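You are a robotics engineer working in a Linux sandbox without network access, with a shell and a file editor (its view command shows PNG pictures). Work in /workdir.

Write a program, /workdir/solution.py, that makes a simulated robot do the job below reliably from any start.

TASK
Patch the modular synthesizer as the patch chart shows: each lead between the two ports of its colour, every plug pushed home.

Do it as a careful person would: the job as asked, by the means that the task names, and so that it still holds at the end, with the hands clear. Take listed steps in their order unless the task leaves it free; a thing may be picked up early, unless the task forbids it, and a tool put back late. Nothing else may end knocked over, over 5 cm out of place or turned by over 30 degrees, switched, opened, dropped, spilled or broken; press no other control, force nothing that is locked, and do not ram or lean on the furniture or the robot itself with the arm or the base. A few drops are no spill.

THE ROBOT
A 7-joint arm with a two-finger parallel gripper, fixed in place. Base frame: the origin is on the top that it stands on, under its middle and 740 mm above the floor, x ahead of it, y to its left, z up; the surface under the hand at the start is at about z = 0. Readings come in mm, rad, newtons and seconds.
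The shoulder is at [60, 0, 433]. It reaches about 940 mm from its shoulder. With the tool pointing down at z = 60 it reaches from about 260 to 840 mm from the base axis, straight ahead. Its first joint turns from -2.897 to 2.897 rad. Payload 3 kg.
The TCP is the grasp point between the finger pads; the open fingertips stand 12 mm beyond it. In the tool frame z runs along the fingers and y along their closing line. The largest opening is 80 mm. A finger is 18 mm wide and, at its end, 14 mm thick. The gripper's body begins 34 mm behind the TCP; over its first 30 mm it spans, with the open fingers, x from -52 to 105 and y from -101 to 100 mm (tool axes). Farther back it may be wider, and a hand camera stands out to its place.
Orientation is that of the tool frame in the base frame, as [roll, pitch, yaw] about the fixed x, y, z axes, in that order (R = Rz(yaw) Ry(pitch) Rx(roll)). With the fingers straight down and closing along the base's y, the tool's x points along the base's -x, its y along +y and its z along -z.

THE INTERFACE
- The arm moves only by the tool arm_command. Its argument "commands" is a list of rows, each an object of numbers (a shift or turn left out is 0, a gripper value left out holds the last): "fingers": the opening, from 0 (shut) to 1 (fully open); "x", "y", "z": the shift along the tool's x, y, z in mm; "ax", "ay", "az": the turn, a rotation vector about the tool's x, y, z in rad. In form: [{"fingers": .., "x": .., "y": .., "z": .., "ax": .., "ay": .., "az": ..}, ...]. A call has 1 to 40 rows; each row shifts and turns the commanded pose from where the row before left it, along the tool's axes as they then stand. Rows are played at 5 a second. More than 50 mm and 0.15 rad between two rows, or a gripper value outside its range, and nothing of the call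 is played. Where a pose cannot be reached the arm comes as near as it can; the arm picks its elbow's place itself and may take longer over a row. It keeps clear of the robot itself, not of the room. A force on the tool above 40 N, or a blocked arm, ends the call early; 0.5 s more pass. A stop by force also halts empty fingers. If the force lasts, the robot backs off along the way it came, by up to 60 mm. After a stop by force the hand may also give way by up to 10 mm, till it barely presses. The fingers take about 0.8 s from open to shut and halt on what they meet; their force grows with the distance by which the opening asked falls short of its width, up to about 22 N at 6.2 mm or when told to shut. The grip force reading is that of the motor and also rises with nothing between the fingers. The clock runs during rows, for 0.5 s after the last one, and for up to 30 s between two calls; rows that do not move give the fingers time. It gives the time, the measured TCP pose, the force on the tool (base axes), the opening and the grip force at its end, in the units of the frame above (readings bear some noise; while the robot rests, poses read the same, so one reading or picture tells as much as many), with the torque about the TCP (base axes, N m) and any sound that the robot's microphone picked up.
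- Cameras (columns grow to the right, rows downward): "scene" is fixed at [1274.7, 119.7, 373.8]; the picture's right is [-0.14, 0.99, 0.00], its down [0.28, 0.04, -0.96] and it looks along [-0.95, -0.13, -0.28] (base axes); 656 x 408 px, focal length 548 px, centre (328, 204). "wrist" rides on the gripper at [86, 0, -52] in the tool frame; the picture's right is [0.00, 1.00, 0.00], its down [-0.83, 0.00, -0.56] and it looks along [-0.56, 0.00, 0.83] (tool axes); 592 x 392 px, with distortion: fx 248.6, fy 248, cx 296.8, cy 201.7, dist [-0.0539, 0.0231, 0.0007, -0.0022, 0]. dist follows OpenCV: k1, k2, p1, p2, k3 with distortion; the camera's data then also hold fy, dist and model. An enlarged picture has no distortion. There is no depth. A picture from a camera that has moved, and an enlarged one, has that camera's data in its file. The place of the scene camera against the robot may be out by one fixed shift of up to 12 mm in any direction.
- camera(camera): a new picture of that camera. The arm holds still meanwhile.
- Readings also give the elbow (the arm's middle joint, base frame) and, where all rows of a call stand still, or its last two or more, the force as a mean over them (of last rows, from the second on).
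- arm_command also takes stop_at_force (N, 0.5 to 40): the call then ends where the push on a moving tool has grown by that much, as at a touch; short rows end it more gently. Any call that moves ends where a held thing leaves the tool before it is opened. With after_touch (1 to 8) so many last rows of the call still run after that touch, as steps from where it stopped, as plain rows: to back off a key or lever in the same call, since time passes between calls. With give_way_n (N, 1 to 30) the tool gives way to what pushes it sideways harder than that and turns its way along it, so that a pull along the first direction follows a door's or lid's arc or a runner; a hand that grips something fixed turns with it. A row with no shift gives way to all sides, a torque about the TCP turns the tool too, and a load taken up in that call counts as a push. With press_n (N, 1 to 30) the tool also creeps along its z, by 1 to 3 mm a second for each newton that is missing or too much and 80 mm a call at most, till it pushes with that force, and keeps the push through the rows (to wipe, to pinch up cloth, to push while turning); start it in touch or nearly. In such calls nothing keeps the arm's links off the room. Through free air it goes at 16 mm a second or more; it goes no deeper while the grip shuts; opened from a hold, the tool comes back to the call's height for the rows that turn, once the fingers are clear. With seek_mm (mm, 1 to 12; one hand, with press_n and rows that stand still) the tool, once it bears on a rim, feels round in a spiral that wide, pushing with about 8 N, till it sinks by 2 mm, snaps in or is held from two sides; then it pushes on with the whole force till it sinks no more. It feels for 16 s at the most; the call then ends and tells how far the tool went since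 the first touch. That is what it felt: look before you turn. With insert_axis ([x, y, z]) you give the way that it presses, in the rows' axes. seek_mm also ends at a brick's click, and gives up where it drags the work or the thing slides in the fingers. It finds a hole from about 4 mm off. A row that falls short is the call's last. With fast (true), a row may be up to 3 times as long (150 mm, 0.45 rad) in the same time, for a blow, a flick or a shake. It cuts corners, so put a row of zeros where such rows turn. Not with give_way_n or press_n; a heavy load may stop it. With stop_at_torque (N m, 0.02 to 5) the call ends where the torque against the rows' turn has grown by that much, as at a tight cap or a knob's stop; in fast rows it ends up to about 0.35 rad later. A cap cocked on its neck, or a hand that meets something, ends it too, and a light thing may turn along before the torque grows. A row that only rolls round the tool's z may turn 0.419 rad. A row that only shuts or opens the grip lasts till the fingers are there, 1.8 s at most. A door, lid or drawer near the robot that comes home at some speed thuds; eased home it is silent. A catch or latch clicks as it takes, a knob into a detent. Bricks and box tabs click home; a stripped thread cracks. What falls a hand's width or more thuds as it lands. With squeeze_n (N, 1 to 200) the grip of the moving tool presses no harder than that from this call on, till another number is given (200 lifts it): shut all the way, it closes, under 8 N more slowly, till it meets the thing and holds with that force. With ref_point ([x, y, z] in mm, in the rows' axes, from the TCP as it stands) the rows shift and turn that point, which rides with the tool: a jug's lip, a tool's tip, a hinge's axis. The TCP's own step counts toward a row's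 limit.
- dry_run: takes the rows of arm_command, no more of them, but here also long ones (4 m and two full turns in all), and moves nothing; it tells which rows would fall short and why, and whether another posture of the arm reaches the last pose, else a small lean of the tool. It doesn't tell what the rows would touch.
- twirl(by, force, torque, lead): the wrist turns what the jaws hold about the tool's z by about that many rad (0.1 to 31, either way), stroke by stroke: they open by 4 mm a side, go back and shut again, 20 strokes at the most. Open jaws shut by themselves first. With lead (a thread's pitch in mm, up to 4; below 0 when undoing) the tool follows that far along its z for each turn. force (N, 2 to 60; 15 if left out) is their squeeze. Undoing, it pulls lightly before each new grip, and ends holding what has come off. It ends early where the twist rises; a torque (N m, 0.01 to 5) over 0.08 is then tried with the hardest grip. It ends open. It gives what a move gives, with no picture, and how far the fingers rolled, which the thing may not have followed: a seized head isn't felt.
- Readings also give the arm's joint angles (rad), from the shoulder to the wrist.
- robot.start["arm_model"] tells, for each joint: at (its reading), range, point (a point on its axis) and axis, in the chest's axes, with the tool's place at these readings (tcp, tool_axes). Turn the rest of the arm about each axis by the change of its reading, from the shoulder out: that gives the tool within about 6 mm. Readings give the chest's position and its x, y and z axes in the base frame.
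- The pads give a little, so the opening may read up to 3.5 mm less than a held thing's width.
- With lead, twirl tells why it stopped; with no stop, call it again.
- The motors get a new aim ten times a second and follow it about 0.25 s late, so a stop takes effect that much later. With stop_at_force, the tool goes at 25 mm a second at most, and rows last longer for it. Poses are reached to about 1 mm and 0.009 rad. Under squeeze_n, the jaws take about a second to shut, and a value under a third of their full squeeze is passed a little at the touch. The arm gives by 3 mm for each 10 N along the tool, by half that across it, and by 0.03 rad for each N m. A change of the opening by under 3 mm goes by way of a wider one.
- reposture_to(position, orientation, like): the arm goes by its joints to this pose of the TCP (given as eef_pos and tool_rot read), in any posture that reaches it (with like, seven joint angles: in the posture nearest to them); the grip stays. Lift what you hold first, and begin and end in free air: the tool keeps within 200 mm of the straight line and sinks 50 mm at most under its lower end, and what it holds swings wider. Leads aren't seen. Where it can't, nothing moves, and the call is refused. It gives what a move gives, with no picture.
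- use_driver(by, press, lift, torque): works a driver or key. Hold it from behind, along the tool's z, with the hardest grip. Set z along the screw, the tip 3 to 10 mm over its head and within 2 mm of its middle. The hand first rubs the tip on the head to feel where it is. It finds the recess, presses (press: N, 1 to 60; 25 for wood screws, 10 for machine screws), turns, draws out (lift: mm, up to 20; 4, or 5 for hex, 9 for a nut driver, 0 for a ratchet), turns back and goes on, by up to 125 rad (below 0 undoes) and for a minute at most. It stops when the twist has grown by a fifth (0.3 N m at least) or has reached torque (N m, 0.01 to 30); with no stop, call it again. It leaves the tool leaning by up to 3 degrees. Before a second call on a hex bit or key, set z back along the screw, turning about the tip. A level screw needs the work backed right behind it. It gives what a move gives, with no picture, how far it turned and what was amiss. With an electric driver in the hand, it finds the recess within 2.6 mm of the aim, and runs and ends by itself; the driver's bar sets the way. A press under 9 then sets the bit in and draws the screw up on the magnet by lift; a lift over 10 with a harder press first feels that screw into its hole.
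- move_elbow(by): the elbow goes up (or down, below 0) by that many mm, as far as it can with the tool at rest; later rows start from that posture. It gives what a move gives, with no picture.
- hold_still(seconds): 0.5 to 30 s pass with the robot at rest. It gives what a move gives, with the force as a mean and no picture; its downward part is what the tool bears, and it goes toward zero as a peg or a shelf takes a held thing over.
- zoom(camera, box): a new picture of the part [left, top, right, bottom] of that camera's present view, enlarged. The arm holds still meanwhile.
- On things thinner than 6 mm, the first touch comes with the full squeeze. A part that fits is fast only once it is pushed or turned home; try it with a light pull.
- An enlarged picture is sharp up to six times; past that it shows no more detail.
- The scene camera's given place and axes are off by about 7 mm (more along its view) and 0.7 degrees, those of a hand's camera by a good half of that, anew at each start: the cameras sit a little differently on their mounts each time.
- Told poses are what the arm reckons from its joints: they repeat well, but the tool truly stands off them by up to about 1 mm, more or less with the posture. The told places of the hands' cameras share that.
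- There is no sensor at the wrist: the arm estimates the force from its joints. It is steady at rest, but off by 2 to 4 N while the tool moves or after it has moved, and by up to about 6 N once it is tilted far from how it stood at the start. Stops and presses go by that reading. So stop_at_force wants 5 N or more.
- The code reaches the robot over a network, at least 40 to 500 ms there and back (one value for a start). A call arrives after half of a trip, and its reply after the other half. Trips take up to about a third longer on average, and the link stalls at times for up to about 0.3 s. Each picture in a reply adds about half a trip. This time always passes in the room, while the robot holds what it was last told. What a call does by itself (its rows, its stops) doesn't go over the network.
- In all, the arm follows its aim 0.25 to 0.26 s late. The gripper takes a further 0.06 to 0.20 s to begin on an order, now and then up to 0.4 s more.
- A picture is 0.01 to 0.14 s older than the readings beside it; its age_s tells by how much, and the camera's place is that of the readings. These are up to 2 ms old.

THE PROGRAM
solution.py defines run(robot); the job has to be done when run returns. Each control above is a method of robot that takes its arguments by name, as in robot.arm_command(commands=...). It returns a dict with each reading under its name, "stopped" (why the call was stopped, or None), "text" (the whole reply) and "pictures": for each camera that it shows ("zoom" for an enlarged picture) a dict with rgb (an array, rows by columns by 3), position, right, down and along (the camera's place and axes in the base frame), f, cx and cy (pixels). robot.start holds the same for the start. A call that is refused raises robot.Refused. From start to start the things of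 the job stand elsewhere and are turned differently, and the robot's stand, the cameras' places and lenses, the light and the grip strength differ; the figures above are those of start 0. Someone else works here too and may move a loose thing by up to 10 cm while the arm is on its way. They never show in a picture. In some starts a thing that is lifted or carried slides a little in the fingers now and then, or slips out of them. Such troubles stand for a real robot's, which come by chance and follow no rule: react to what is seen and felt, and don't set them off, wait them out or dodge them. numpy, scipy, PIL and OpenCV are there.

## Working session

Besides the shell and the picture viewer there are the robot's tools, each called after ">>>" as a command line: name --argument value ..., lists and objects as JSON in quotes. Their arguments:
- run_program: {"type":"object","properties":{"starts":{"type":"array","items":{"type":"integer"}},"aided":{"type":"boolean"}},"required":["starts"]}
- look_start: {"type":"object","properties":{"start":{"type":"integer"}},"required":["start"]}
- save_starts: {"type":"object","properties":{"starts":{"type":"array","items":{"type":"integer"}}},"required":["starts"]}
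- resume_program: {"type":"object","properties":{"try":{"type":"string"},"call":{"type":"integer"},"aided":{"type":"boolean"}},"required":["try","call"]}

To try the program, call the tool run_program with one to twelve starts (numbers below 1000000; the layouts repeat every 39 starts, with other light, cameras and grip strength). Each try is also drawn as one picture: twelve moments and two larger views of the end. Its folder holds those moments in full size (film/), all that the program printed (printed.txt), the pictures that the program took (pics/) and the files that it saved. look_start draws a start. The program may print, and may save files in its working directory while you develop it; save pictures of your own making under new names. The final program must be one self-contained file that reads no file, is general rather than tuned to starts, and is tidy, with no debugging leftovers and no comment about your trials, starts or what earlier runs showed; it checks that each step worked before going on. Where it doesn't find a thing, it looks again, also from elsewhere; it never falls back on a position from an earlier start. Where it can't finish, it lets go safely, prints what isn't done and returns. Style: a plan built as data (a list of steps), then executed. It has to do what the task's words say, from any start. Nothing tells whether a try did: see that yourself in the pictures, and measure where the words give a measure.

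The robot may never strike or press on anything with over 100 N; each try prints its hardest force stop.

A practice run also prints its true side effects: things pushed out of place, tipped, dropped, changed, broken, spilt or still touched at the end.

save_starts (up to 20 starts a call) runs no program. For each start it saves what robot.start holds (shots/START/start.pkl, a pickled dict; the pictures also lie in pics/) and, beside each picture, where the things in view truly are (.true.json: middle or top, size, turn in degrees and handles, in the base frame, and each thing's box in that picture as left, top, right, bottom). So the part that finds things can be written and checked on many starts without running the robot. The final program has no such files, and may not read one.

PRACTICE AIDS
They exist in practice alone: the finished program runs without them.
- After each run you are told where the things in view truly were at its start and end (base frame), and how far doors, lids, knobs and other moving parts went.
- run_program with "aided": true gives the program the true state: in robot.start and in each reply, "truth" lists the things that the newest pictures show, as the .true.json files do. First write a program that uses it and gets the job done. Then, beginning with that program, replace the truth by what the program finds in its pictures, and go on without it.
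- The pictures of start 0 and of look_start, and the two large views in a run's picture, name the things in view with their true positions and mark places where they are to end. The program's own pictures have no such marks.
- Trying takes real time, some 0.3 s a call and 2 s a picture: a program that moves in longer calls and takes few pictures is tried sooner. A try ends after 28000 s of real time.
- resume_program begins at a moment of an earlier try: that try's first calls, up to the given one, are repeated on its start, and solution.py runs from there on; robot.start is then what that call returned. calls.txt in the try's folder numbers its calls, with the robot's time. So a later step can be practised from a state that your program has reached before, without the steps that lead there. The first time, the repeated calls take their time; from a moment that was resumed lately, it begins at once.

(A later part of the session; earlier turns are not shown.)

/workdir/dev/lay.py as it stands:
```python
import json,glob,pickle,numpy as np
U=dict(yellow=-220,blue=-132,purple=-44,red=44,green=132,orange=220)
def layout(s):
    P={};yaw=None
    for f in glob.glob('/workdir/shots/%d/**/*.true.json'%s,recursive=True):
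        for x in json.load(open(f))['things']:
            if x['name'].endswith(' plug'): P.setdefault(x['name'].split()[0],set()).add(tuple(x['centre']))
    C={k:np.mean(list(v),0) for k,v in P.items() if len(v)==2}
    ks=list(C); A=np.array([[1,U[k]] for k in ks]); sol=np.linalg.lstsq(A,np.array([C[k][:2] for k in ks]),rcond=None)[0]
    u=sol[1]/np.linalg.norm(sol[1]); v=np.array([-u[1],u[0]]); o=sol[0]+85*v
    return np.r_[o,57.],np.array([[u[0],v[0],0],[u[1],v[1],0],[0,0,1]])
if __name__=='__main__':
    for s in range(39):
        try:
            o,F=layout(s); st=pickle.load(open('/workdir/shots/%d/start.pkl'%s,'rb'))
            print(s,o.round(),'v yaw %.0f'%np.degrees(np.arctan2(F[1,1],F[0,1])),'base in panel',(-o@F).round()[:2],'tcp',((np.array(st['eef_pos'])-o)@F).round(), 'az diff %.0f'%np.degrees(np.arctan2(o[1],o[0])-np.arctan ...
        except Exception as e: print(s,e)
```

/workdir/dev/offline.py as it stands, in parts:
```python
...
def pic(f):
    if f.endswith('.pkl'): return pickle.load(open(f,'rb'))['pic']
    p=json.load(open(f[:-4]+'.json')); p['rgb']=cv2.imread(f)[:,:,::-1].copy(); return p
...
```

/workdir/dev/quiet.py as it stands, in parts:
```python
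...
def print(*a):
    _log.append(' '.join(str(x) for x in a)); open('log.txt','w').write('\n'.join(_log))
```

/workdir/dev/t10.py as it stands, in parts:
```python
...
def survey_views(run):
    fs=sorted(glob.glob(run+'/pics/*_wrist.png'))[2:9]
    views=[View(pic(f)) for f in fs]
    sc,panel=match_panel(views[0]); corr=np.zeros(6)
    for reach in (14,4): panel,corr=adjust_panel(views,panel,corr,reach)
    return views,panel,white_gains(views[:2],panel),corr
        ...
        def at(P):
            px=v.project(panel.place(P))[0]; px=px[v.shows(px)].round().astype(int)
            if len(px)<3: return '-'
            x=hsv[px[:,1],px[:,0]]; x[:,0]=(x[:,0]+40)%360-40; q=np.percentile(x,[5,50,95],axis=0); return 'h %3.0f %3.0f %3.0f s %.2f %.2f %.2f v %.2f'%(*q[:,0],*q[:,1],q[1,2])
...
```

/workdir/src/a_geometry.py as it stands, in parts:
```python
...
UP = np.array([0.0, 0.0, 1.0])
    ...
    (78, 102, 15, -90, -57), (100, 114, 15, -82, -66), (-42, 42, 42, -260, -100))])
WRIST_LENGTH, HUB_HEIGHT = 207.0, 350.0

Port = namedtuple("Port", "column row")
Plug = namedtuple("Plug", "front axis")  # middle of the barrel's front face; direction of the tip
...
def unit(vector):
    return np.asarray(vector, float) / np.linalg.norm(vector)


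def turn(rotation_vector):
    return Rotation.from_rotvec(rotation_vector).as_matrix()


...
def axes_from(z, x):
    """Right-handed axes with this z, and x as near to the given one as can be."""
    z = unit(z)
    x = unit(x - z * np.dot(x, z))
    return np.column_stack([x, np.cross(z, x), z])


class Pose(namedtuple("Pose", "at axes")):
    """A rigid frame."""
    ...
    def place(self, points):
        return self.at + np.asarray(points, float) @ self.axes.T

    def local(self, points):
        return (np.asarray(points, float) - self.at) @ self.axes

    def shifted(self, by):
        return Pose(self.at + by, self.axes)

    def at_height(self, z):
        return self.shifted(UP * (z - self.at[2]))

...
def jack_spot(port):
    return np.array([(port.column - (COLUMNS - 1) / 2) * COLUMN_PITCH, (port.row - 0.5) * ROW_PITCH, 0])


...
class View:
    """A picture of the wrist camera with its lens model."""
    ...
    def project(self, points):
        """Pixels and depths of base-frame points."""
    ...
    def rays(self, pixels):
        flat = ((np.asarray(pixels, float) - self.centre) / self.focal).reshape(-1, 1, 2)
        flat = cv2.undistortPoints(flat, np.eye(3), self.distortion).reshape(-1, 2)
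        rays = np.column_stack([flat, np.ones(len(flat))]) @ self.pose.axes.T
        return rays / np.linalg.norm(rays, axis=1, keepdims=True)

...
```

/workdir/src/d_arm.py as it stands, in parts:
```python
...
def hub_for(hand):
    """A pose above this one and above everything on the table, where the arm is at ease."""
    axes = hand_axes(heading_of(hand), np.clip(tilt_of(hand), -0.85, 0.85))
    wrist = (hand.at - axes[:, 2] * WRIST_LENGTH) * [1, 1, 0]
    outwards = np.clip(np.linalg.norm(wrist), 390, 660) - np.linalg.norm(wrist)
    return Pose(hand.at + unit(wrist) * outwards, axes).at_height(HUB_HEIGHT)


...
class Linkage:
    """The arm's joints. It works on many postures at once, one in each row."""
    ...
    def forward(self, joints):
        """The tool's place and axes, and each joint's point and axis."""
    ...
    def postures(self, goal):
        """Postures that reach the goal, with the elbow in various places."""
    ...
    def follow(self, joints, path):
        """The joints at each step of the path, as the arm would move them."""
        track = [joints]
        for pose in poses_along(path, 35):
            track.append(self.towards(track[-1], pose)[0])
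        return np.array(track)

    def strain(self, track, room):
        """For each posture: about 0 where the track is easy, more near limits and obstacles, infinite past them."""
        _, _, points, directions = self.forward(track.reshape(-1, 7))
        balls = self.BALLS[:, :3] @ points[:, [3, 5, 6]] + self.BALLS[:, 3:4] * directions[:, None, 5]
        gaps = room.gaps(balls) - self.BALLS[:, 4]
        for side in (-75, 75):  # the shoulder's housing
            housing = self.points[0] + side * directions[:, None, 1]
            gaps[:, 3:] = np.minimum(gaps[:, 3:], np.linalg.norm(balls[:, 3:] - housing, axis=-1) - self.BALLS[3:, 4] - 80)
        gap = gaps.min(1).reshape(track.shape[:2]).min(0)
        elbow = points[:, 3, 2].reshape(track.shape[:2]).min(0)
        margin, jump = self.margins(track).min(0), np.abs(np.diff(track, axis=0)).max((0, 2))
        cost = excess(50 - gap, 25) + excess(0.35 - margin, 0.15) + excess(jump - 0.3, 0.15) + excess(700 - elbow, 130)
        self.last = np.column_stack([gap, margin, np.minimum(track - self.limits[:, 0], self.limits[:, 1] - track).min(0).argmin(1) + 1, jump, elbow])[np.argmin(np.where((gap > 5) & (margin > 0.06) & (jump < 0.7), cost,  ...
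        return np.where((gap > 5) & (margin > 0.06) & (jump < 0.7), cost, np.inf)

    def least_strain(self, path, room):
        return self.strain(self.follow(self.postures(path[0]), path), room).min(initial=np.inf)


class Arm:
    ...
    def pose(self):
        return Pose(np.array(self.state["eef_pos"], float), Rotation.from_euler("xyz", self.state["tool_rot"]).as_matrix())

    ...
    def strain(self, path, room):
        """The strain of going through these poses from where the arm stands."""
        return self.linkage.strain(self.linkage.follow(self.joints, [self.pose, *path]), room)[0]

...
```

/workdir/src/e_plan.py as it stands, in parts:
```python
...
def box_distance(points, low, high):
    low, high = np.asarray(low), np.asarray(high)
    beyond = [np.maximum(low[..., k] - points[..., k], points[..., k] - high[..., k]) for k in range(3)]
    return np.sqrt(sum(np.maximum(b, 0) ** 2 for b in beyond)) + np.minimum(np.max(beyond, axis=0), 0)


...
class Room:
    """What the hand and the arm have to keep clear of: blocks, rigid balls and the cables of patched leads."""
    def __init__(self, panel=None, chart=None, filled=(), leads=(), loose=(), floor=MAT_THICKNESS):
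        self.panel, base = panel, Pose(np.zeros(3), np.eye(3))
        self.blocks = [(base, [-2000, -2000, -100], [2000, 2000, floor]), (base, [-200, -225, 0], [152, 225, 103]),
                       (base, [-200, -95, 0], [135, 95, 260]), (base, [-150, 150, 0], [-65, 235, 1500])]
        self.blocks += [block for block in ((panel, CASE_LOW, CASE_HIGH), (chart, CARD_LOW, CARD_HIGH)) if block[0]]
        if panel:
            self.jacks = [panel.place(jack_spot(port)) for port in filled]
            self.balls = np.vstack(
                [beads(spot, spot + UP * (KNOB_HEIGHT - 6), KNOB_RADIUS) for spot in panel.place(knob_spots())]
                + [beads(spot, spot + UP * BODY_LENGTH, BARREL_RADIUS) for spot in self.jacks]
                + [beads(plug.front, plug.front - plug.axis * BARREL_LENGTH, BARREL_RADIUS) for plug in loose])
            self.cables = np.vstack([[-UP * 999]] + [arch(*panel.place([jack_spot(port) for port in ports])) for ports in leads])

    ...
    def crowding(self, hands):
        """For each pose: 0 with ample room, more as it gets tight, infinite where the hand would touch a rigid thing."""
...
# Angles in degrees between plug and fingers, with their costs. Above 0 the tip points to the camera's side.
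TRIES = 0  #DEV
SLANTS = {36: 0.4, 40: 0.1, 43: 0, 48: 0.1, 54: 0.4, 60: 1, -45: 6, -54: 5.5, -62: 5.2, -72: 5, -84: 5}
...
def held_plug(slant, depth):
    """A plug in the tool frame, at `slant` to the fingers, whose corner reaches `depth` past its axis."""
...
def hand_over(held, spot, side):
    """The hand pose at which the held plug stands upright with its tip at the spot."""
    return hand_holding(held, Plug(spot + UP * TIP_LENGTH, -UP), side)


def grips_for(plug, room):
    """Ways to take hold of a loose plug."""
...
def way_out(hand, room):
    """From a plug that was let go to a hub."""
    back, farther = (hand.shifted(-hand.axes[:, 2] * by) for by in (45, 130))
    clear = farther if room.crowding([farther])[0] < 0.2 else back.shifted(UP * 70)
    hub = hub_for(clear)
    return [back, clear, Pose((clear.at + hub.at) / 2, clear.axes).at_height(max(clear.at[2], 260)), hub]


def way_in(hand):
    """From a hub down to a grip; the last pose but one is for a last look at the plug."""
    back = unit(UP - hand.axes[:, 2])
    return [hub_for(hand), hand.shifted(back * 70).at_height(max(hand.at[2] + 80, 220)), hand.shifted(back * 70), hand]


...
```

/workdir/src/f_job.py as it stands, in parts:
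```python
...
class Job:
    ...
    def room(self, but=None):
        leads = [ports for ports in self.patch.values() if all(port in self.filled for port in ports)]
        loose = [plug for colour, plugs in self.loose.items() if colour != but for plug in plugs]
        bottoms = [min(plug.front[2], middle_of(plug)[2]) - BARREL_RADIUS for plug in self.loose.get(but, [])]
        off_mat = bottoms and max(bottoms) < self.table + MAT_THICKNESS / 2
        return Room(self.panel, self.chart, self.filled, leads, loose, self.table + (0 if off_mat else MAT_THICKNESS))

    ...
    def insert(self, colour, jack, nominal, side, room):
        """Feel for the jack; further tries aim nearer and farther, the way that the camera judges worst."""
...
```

```bash
cd /workdir && sed -i 's/^TRIES = 0  #DEV/TRIES = int(__import__("os").environ.get("TRIES", 0))  #DEV/' src/e_plan.py && TRIES=1 python3 dev/mock.py 6 | awk '/blue   4F/,/yellow/' | head -30; TRIES=1 python3 dev/mock.py 13 | head -20; python3 - <<'E'
import sys; sys.path.insert(0,'/workdir/dev')
from lay import layout
import numpy as np
for s in range(39):
    try: o,F=layout(s)
    except Exception as e: print(s,'-'); continue
    b=-o@F; print(s,o[:2].round(),'base at u,v',b[:2].round(),'yaw of u',np.degrees(np.arctan2(F[1,0],F[0,0])).round())
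E
```

```text
blue   4F         try 48 -170 0.27 inf [ 17.37  -1.02   7.     0.27 611.39]
         try 43 160 0.85 6.05 [ 19.74   0.26   7.     0.11 441.14]
         try 43 150 1.14 6.48 [ 28.01   0.17   7.     0.18 441.88]
         try -72 -170 5.11 0.82 [ 93.69   0.5    4.     0.16 604.16]
         try -54 -170 5.6 0.61 [ 90.45   0.46   4.     0.15 624.87]
    route slant -72 lean -170 cost [5.   0.11 0.82 0.54] n 14 via [-44. -65.  88.] 8.0
yellow 1B         try 43 90 5.97 2.11 [100.62   0.47   7.     0.19 511.1 ]
== start 13
orange 4B  FAIL no way was found to grip the plug and bring it to its jack
purple 5B  FAIL a pose is out of reach
purple 3B         try 43 160 0.26 inf [ 23.43  -1.08   7.     0.51 618.51]
         try 40 140 0.78 inf [ 28.82  -1.03   7.     0.46 617.58]
         try 54 140 4.4 inf [  6.56  -1.09   7.     0.44 563.77]
         try -54 -180 6.06 0.83 [ 54.22   0.28   4.     0.17 623.06]
         try 36 120 6.15 inf [ 38.07  -0.9    7.     0.34 624.31]
         try -45 160 6.24 1.38 [ 70.15   0.22   4.     0.26 622.6 ]
         try 40 40 6.39 inf [ 28.82  -1.6    7.     0.46 619.91]
    route slant -54 lean -180 cost [6.04 0.02 0.83 0.35] n 9 via [ 48. -85.  89.] -0.0
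orange 5F         try 54 160 3.86 2.36 [ 92.29   0.24   7.     0.13 538.87]
         try -62 150 5.2 0.72 [ 67.6    0.76   4.     0.15 612.88]
    route slant -62 lean 150 cost [5.2  0.   0.72 0.46] n 9 via [-61. -84.  89.] 2.0
blue   2B         try 43 140 4.79 13.05 [100.51   0.29   7.     0.11 548.18]
         try 43 140 4.1 13.05 [ 88.69   0.69   2.     0.07 522.84]
         try 40 40 7.99 0.63 [ 71.86   0.77   7.     0.13 576.88]
         try 40 40 7.26 0.63 [ 84.06   0.66   2.     0.07 515.28]
    route slant 40 lean 40 cost [2.83 4.43 0.63 0.62] n 10 via [ -43. -169.  168.] 0.0
blue   4F         try 48 170 0.52 inf [ 70.75  -0.94   7.     0.13 589.83]
0 [ 495. -114.] base at u,v [ 495. -114.] yaw of u 180.0
1 [ 285. -426.] base at u,v [506. -80.] yaw of u 133.0
2 [498. -58.] base at u,v [498. -57.] yaw of u 180.0
3 [  45. -484.] base at u,v [484.  48.] yaw of u 90.0
4 [507.  99.] base at u,v [-505. -109.] yaw of u -1.0
5 [493.  -0.] base at u,v [493.  -9.] yaw of u -179.0
6 [491.  -3.] base at u,v [491.   6.] yaw of u 179.0
7 [504.  -2.] base at u,v [504.   8.] yaw of u 179.0
8 [ 495. -114.] base at u,v [ 495. -114.] yaw of u 180.0
9 [515.   0.] base at u,v [-515.    6.] yaw of u 1.0
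10 [500. 111.] base at u,v [-500. -111.] yaw of u -0.0
11 [509.  99.] base at u,v [-509. -101.] yaw of u -0.0
12 [488.   8.] base at u,v [488.   8.] yaw of u -180.0
13 [361. 350.] base at u,v [502. -17.] yaw of u -134.0
14 [ 507. -105.] base at u,v [ 504. -118.] yaw of u -178.0
15 [485.   5.] base at u,v [485.  15.] yaw of u 179.0
16 [488.  12.] base at u,v [488.  14.] yaw of u 180.0
17 [495. -14.] base at u,v [495. -14.] yaw of u -180.0
18 [505.  -6.] base at u,v [505. -11.] yaw of u -179.0
19 [504.  98.] base at u,v [-503. -105.] yaw of u -1.0
20 [316. 389.] base at u,v [498.  57.] yaw of u -136.0
21 [319. 389.] base at u,v [502.  36.] yaw of u -133.0
22 [499. -10.] base at u,v [499.  -3.] yaw of u 179.0
23 [346. 342.] base at u,v [487.   8.] yaw of u -136.0
24 [453. -45.] base at u,v [452. -56.] yaw of u -179.0
25 [ 504. -100.] base at u,v [ 501. -115.] yaw of u -178.0
26 [495. -64.] base at u,v [495. -64.] yaw of u -180.0
27 [321. 380.] base at u,v [496.  31.] yaw of u -134.0
28 [500.  -8.] base at u,v [500.   1.] yaw of u 179.0
29 [ 490. -107.] base at u,v [ 489. -113.] yaw of u -179.0
30 [325. 376.] base at u,v [495.  36.] yaw of u -135.0
31 [499. -45.] base at u,v [500. -40.] yaw of u 179.0
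32 [490.  -9.] base at u,v [490.  -3.] yaw of u 179.0
33 [497.  92.] base at u,v [497.  92.] yaw of u -180.0
34 [495. -64.] base at u,v [495. -64.] yaw of u -180.0
35 [ 359. -356.] base at u,v [505. -15.] yaw of u 137.0
36 [ 499. -102.] base at u,v [ 496. -115.] yaw of u -179.0
37 [488. -59.] base at u,v [489. -53.] yaw of u 179.0
38 [ 317. -324.] base at u,v [453.   2.] yaw of u 134.0
```

```bash
cd /workdir && sed -i 's/excess(700 - elbow, 130)/excess(700 - elbow, 200)/' src/d_arm.py && cat > dev/k5.py <<'E'
exec(open('/workdir/dev/offline.py').read())
def trace(*a): pass
for s in map(int,sys.argv[1:]):
    st=pickle.load(open('/workdir/shots/%d/start.pkl'%s,'rb')); o,F=layout(s); panel=Pose(o,F); L=Linkage(st)
    n=F@unit([-.03,-.86,.5]); chart=Pose(panel.place([60,246,160]),axes_from(n,np.cross(UP,n))); room=Room(panel,chart)
    print('start',s)
    held=held_plug(np.radians(43),4.2)
    for col in (5,4,2,0):
        jack=panel.place(jack_spot(Port(col,1))); out=[]
        for lean in (-60,-40,-20,0,20,40,60):
            side=turn(UP*np.radians(lean))@F[:,1]; seated=hand_over(held,jack-UP*14,side); lv=[seated]+way_out(seated,room)
            c=room.crowding([seated])[0]; e=L.least_strain(lv,room); out.append('%d: %.1f %.1f (g%d m%.2f/%d e%d)'%(lean,c,e,*L.last[[0,1,2,4]]) if np.ndim(L.last) else '%d: none'%lean)
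        print(col,' | '.join(out))
    for u in (198,242):
        plug=Plug(panel.place([u,-74,-40.5]),F[:,1]); gs=sorted(grips_for(plug,room),key=lambda g:g.cost)[:3]
        for g in gs:
            e=L.least_strain(way_in(g.hand)+[g.hand.shifted(UP*40),g.hand.at_height(190),hub_for(g.hand)],room); print('  grip',u,round(g.cost,1),g.held.axis,e,L.last)
E
python3 dev/k5.py 13 10 0
```

```text
start 13
5 -60: 0.6 inf (g54 m0.02/4 e672) | -40: 5.7 3.3 (g64 m0.08/4 e675) | -20: inf 1.9 (g57 m0.15/4 e671) | 0: inf 0.3 (g50 m0.28/4 e666) | 20: inf 0.0 (g53 m0.44/4 e660) | 40: 1.9 0.1 (g72 m0.57/4 e654) | 60: inf 0.1 (g96 m0.58/7 e649)
4 -60: inf 3.7 (g76 m0.06/4 e671) | -40: 4.3 1.3 (g56 m0.18/4 e662) | -20: inf 0.4 (g59 m0.26/4 e658) | 0: inf 0.0 (g50 m0.43/4 e655) | 20: inf 0.1 (g54 m0.60/4 e647) | 40: 1.1 0.1 (g70 m0.73/7 e638) | 60: inf 0.1 (g96 m0.63/7 e630)
2 -60: inf 0.3 (g97 m0.28/4 e646) | -40: 2.0 0.1 (g82 m0.41/4 e642) | -20: inf 0.1 (g61 m0.57/4 e635) | 0: inf 0.1 (g50 m0.77/4 e623) | 20: inf 0.2 (g52 m0.94/7 e608) | 40: 0.6 0.3 (g68 m0.90/7 e590) | 60: inf 0.4 (g92 m0.80/7 e572)
0 -60: inf 0.2 (g97 m0.51/4 e606) | -40: 0.6 0.2 (g86 m0.75/4 e602) | -20: inf 0.3 (g62 m0.92/2 e591) | 0: inf 0.4 (g49 m0.85/2 e572) | 20: 0.2 0.8 (g40 m0.71/2 e534) | 40: 0.1 1.2 (g72 m0.57/2 e484) | 60: 0.1 inf (g102 m0.17/4 e370)
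start 10
5 -60: 0.1 inf (g-133 m-2.21/4 e109) | -40: 5.7 1.6 (g48 m0.35/7 e450) | -20: inf 2.3 (g40 m0.21/7 e471) | 0: inf inf (g-61 m0.14/2 e395) | 20: inf 5.5 (g11 m0.12/7 e523) | 40: 1.9 0.9 (g52 m0.30/7 e519) | 60: inf 1.6 (g35 m0.26/7 e503)
4 -60: inf 1.2 (g61 m0.34/7 e478) | -40: 4.3 0.9 (g57 m0.33/7 e517) | -20: inf 1.3 (g55 m0.31/7 e482) | 0: inf inf (g-60 m0.19/2 e406) | 20: inf 5.3 (g15 m0.10/7 e537) | 40: 1.1 2.1 (g21 m0.38/7 e520) | 60: inf inf (g-62 m0.21/6 e526)
2 -60: inf 0.3 (g75 m0.42/7 e599) | -40: 2.0 0.4 (g79 m0.41/7 e568) | -20: inf 1.1 (g61 m0.45/2 e487) | 0: inf inf (g-54 m0.29/2 e433) | 20: inf inf (g-45 m0.35/2 e446) | 40: 0.6 inf (g-75 m0.35/4 e477) | 60: inf inf (g-109 m0.11/4 e515)
0 -60: inf 0.1 (g73 m0.43/7 e642) | -40: 0.6 0.3 (g84 m0.32/7 e605) | -20: inf 1.0 (g65 m0.50/2 e502) | 0: inf inf (g-76 m0.28/7 e466) | 20: 0.2 inf (g-94 m0.37/7 e479) | 40: 0.1 inf (g-96 m0.21/4 e504) | 60: 0.1 inf (g-112 m-0.03/4 e523)
  grip 198 1.8 [0.68 0.   0.73] 0.9559224178174621 [ 86.82   0.63   2.     0.09 504.46]
  grip 198 1.8 [0.74 0.   0.67] 0.8690698795493125 [ 92.96   0.66   2.     0.09 513.55]
  grip 198 2.1 [0.81 0.   0.59] 0.7960204960619929 [ 98.52   0.68   2.     0.08 521.56]
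  grip 242 1.8 [0.68 0.   0.73] 1.356317998413377 [ 84.54   0.52   2.     0.11 467.08]
  grip 242 1.8 [0.74 0.   0.67] 1.2341950205419892 [ 90.83   0.55   2.     0.1  477.81]
  grip 242 2.1 [0.81 0.   0.59] 1.127759257107432 [ 96.63   0.58   2.     0.1  487.61]
start 0
5 -60: 0.1 2.9 (g59 m0.10/4 e668) | -40: 5.7 0.9 (g77 m0.21/4 e641) | -20: inf 0.1 (g57 m0.33/4 e665) | 0: inf 0.0 (g49 m0.48/4 e658) | 20: inf 0.1 (g54 m0.61/4 e652) | 40: 1.9 0.1 (g74 m0.53/7 e646) | 60: inf 0.1 (g99 m0.47/7 e644)
4 -60: inf 1.4 (g65 m0.17/4 e665) | -40: 4.3 0.3 (g70 m0.27/4 e650) | -20: inf 0.0 (g59 m0.44/4 e656) | 0: inf 0.1 (g50 m0.61/4 e647) | 20: inf 0.1 (g55 m0.68/7 e638) | 40: 1.1 0.1 (g73 m0.66/7 e630) | 60: inf 0.1 (g96 m0.61/7 e625)
2 -60: inf 0.2 (g75 m0.30/4 e638) | -40: 2.0 0.1 (g83 m0.52/4 e638) | -20: inf 0.1 (g62 m0.71/4 e627) | 0: inf 0.2 (g51 m0.90/7 e613) | 20: inf 0.3 (g54 m0.87/7 e597) | 40: 0.6 0.3 (g71 m0.81/7 e581) | 60: inf 0.5 (g98 m0.66/7 e560)
0 -60: inf 0.2 (g96 m0.57/4 e608) | -40: 0.6 0.2 (g86 m0.83/4 e600) | -20: inf 0.3 (g63 m0.89/2 e584) | 0: inf 0.5 (g51 m0.82/2 e560) | 20: 0.2 0.9 (g43 m0.65/2 e516) | 40: 0.1 inf (g67 m0.33/2 e418) | 60: 0.1 inf (g98 m-0.36/4 e292)
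  grip 198 1.8 [0.68 0.   0.73] inf [-86.57   0.02   4.     0.19 458.94]
  grip 198 1.8 [0.74 0.   0.67] inf [-91.43  -0.02   4.     0.21 481.72]
  grip 198 2.1 [0.81 0.   0.59] inf [-98.26  -0.05   4.     0.25 509.93]
```

```bash
cd /workdir && python3 - <<'E'
exec(open('dev/offline.py').read())
ims=[]
for f in ('runs/015_start13/pics/114_wrist.png','runs/015_start13/pics/117_wrist.png','runs/015_start13/pics/000_scene.png','runs/015_start0/pics/000_scene.png'):
    v=View(pic(f)); k=2; im=cv2.resize(v.rgb[:,:,::-1],None,fx=k,fy=k,interpolation=cv2.INTER_CUBIC); im=np.clip((im/255.)**.6*255,0,255).astype(np.uint8)
    for z,col in ((103,(0,255,0)),(60,(0,0,255))):
        P=np.array([[152,225,z],[152,-225,z],[-200,-225,z],[-200,225,z],[152,225,z]],float)
        for a,b in zip(P,P[1:]):
            px,d=v.project(np.linspace(a,b,40))
            for u,dd in zip(px,d):
                if dd>60 and abs(u).max()<2000: cv2.circle(im,tuple(int(t) for t in (u+.5)*k),1,col,-1)
    ims.append(im)
c=[ims[0][:,500:],ims[1][:,500:]]
cv2.imwrite('view/m.png',np.vstack([np.hstack([i[:600,:684] for i in c]),np.hstack([ims[2][100:600,400:1084],ims[3][100:600,400:1084]])]))
E
```

```text
(no output)
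```

View /workdir/view/m.png

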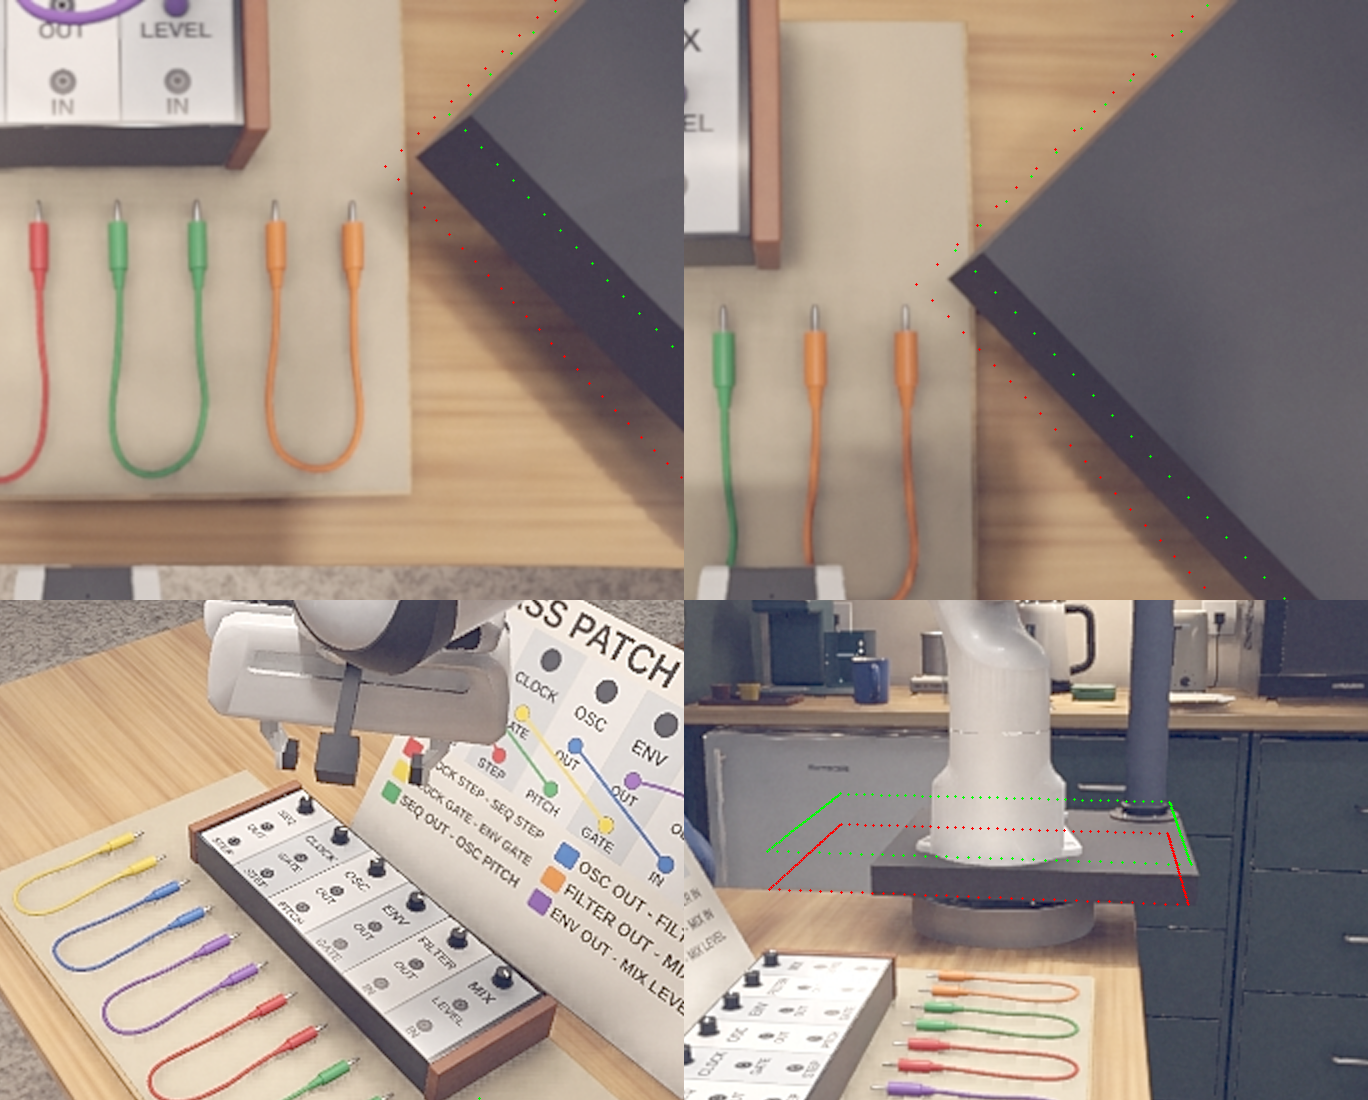

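```bash
cd /workdir && python3 - <<'E'
exec(open('dev/t10.py').read().split("if __name__")[0])
def trace(*a): pass
views,panel,gains,corr=survey_views('runs/015_start13')
V=[View(pic('runs/015_start13/pics/%d_wrist.png'%n),corr) for n in (114,117)]
def tri(px):
    A=0;b=0
    for v,p in zip(V,px):
        r=v.rays([np.array(p)-.5])[0]; M=np.eye(3)-np.outer(r,r); A=A+M; b=b+M@v.pose.at
    return np.linalg.solve(A,b)
for px in ([(485,58.5),(399.5,127)],[(459,78.5),(382.5,139)]): p=tri(px); print(p,panel.local(p))
v=View(pic('runs/015_start0/pics/000_scene.png'))
for px in ((872,867),(1198,872),(872,891),(1195,905),(1128,805),(1166,805)):
    r=v.rays([((px[0]-684+400)/2-.5,(px[1]-600+100)/2-.5)])[0]; print(px, v.pose.at+r*(150-v.pose.at[0])/r[0], v.pose.at+r*(110-v.pose.at[2])/r[2])
for s in (13,20,21,23,27,30,1,35,38,3,24):
    o,F=layout(s); print(s,[(np.array(c)-o)@F for c in ([150,220,100],[150,-115,100])])
E
```

```text
[145.76 216.44 100.36] [245.42 -61.4   43.43]
[145.93 215.83  68.08] [245.74 -60.85  11.15]
(872, 867) [ 150.   -110.32   88.67] [234.14 -93.11 110.  ]
(1198, 872) [150.   232.71  95.09] [210.16 226.67 110.  ]
(872, 891) [ 150.   -110.79   61.89] [323.49 -75.23 110.  ]
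(1195, 905) [150.   231.92  59.6 ] [330.42 213.92 110.  ]
(1128, 805) [150.   158.11 163.3 ] [-134.79  167.84  110.  ]
(1166, 805) [150.   196.33 164.3 ] [-141.5   216.19  110.  ]
13 [array([239.71, -61.98,  43.  ]), array([480.86, 170.55,  43.  ])]
20 [array([237.05,   4.74,  43.  ]), array([471.64, 243.89,  43.  ])]
21 [array([239.15,  -6.09,  43.  ]), array([482.38, 224.26,  43.  ])]
23 [array([226.64, -47.27,  43.  ]), array([458.12, 194.9 ,  43.  ])]
27 [array([233.54, -12.5 ,  43.  ]), array([475.36, 219.33,  43.  ])]
30 [array([233.67, -13.77,  43.  ]), array([470.6 , 223.07,  43.  ])]
1 [array([ 565.62, -339.86,   43.  ]), array([ 319.85, -112.22,   43.  ])]
35 [array([ 546.39, -277.67,   43.  ]), array([317.21, -33.33,  43.  ])]
38 [array([ 506.51, -259.07,   43.  ]), array([266.1 , -25.77,  43.  ])]
3 [array([ 705.11, -100.09,   43.  ]), array([ 370.12, -102.26,   43.  ])]
24 [array([ 296.82, -272.29,   43.  ]), array([304.43,  62.62,  43.  ])]
```

```bash
cd /workdir && python3 - <<'E'
def sub(f,a,b):
    s=open(f).read(); assert s.count(a)==1,(f,a,s.count(a)); open(f,'w').write(s.replace(a,b))
sub('src/e_plan.py','(base, [-200, -225, 0], [152, 225, 103]),\n                       (base, [-200, -95, 0], [135, 95, 260]), (base, [-150, 150, 0], [-65, 235, 1500])]',
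 '*((base, low, high) for low, high in STAND_BOXES)]')
sub('src/a_geometry.py','WRIST_LENGTH, HUB','''# The robot's stand in the base frame: plate, pedestal with the first link, and pole.
STAND_BOXES = (((-200, -120, 66), (147, 218, 101)), ((-200, -110, 0), (135, 110, 260)), ((-175, 150, 0), (-95, 230, 1500)))
WRIST_LENGTH, HUB''')
E
cat > dev/k6.py <<'E'
exec(open('/workdir/dev/offline.py').read())
def trace(*a): pass
s,col,row,lean,slant=map(int,sys.argv[1:])
st=pickle.load(open('/workdir/shots/%d/start.pkl'%s,'rb')); o,F=layout(s); panel=Pose(o,F); L=Linkage(st)
n=F@unit([-.03,-.86,.5]); chart=Pose(panel.place([60,246,160]),axes_from(n,np.cross(UP,n))); room=Room(panel,chart)
held=held_plug(np.radians(slant),4.2); jack=panel.place(jack_spot(Port(col,row)))
side=turn(UP*np.radians(lean))@F[:,1]; seated=hand_over(held,jack-UP*14,side); lv=[seated]+way_out(seated,room)
for q in sorted(L.postures(seated),key=lambda q:q[0]):
    tr=L.follow(q[None],lv); e=L.strain(tr,room)[0]
    _,_,P,D=L.forward(tr[:,0]); balls=L.BALLS[:,:3]@P[:,[3,5,6]]+L.BALLS[:,3:4]*D[:,None,5]
    G=np.array([box_distance(f.local(balls),lo,hi) for f,lo,hi in room.blocks])-L.BALLS[:,4]; k=np.unravel_index(G.argmin(),G.shape)
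    print(q,'%.1f'%e,L.last,'block %d step %d ball %d gap %.0f'%(*k,G.min()))
E
python3 dev/k6.py 10 2 1 40 43; echo; python3 dev/k6.py 10 0 1 30 43
```

```text
[-1.94 -0.73  2.48  2.41 -1.3   0.34 -3.45] inf [ 75.6   -0.38   7.     0.14 624.67] block 5 step 2 ball 6 gap 89
[-1.61 -1.28  2.21  1.97 -2.7  -0.42 -1.68] inf [ -0.67  -0.19   6.     0.07 476.53] block 5 step 2 ball 5 gap -1
[-1.49 -1.05  2.3   2.55  0.11  0.03  1.8 ] inf [-60.21   0.27   7.     0.13 540.85] block 3 step 10 ball 0 gap -60
[-1.45 -1.1   2.34  2.53  0.45  0.05  1.53] inf [-80.07   0.31   4.     0.12 525.52] block 3 step 10 ball 0 gap -80
[-1.42 -1.14  2.35  2.5   0.7   0.08  1.34] inf [-90.55   0.33   4.     0.12 510.94] block 3 step 10 ball 0 gap -91
[-1.32 -1.25  2.33  2.45  1.06  0.19  1.08] inf [-70.91   0.35   4.     0.11 477.27] block 3 step 10 ball 0 gap -71
[-0.34  0.82  0.79  2.42 -1.85  1.24 -3.46] inf [ 33.72  -0.31   7.     0.57 606.47] block 5 step 2 ball 6 gap 87
[-0.11  0.69  0.58  2.41 -1.76  1.06 -3.42] inf [ 45.45  -0.64   7.     0.16 632.46] block 3 step 10 ball 0 gap 45
[ 0.24  0.6   0.25  2.4  -1.66  0.86 -3.39] inf [ 78.1   -0.52   7.     0.12 648.59] block 5 step 2 ball 6 gap 87
[ 0.57  0.58 -0.06  2.4  -1.57  0.7  -3.38] inf [ 87.44  -0.47   7.     0.11 651.28] block 5 step 2 ball 6 gap 87
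[ 0.9   0.63 -0.38  2.4  -1.46  0.53 -3.39] inf [ 87.9   -0.42   7.     0.12 644.19] block 5 step 2 ball 6 gap 88
[ 1.13  0.7  -0.6   2.41 -1.35  0.39 -3.43] inf [ 82.18  -0.39   7.     0.13 630.68] block 5 step 2 ball 6 gap 88
[ 1.64  1.04 -0.85  2.55  0.02  0.03  1.87] inf [-54.17   0.21   7.     0.14 544.3 ] block 3 step 10 ball 0 gap -54
[ 1.66  1.07 -0.82  2.54  0.25  0.03  1.69] inf [-69.34   0.31   4.     0.13 534.81] block 3 step 10 ball 0 gap -69
[ 1.72  1.14 -0.79  2.5   0.7   0.08  1.34] inf [-90.71   0.33   4.     0.12 511.18] block 3 step 10 ball 0 gap -91
[ 1.78  1.21 -0.8   2.47  0.94  0.14  1.16] inf [-77.08   0.34   4.     0.11 491.47] block 3 step 10 ball 0 gap -77
[ 1.9   1.34 -0.85  2.42  1.23  0.28  0.97] inf [-62.77   0.36   4.     0.1  450.42] block 3 step 10 ball 0 gap -63

[-1.95 -0.57  2.68  2.61 -1.17  0.52 -3.29] inf [ 63.27  -0.14   7.     0.1  658.69] block 2 step 0 ball 4 gap 63
[-1.15 -1.03  2.37  2.68  0.62  0.25  1.72] inf [-124.99    0.24    7.      0.13  544.91] block 3 step 7 ball 0 gap -125
[-0.97 -1.21  2.33  2.63  1.05  0.43  1.42] inf [-102.68    0.31    4.      0.11  489.72] block 3 step 6 ball 0 gap -103
[-0.37  0.88  0.92  2.58 -1.72  1.42 -3.19] 2.6 [ 29.1    0.16   7.     0.15 594.45] block 2 step 0 ball 4 gap 73
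[-0.06  0.66  0.66  2.58 -1.59  1.13 -3.17] inf [ 11.47  -0.51   7.     0.39 642.6 ] block 3 step 10 ball 0 gap 11
[ 0.17  0.58  0.46  2.58 -1.52  0.99 -3.17] inf [ 44.04  -0.41   7.     0.15 657.42] block 3 step 11 ball 0 gap 44
[ 0.4   0.53  0.25  2.58 -1.45  0.88 -3.18] inf [ 60.91  -0.32   7.     0.12 664.74] block 2 step 0 ball 4 gap 73
[ 0.62  0.51  0.05  2.59 -1.39  0.78 -3.2 ] inf [ 71.89  -0.26   7.     0.1  667.61] block 2 step 0 ball 4 gap 72
[ 0.91  0.52 -0.21  2.59 -1.3   0.66 -3.23] inf [ 68.54  -0.2    7.     0.1  666.27] block 2 step 1 ball 4 gap 69
[ 1.33  0.61 -0.58  2.62 -1.09  0.45 -3.35] inf [ 59.11  -0.11   7.     0.11 651.78] block 2 step 0 ball 4 gap 59
[ 1.57  0.72 -0.75  2.66 -0.82  0.31 -3.52] inf [ 48.18  -0.03   7.     0.14 631.23] block 2 step 0 ball 4 gap 48
[ 1.94  0.98 -0.78  2.7   0.4   0.22  1.87] inf [-101.9    -0.11    1.      0.14  561.15] block 3 step 7 ball 0 gap -102
[ 2.13  1.17 -0.8   2.64  0.98  0.38  1.47] inf [-110.25   -0.02    1.      0.11  503.17] block 3 step 6 ball 0 gap -110
[ 2.39  1.47 -0.87  2.59  1.34  0.71  1.27] inf [-86.36   0.04   1.     0.09 412.49] block 3 step 4 ball 0 gap -86
```

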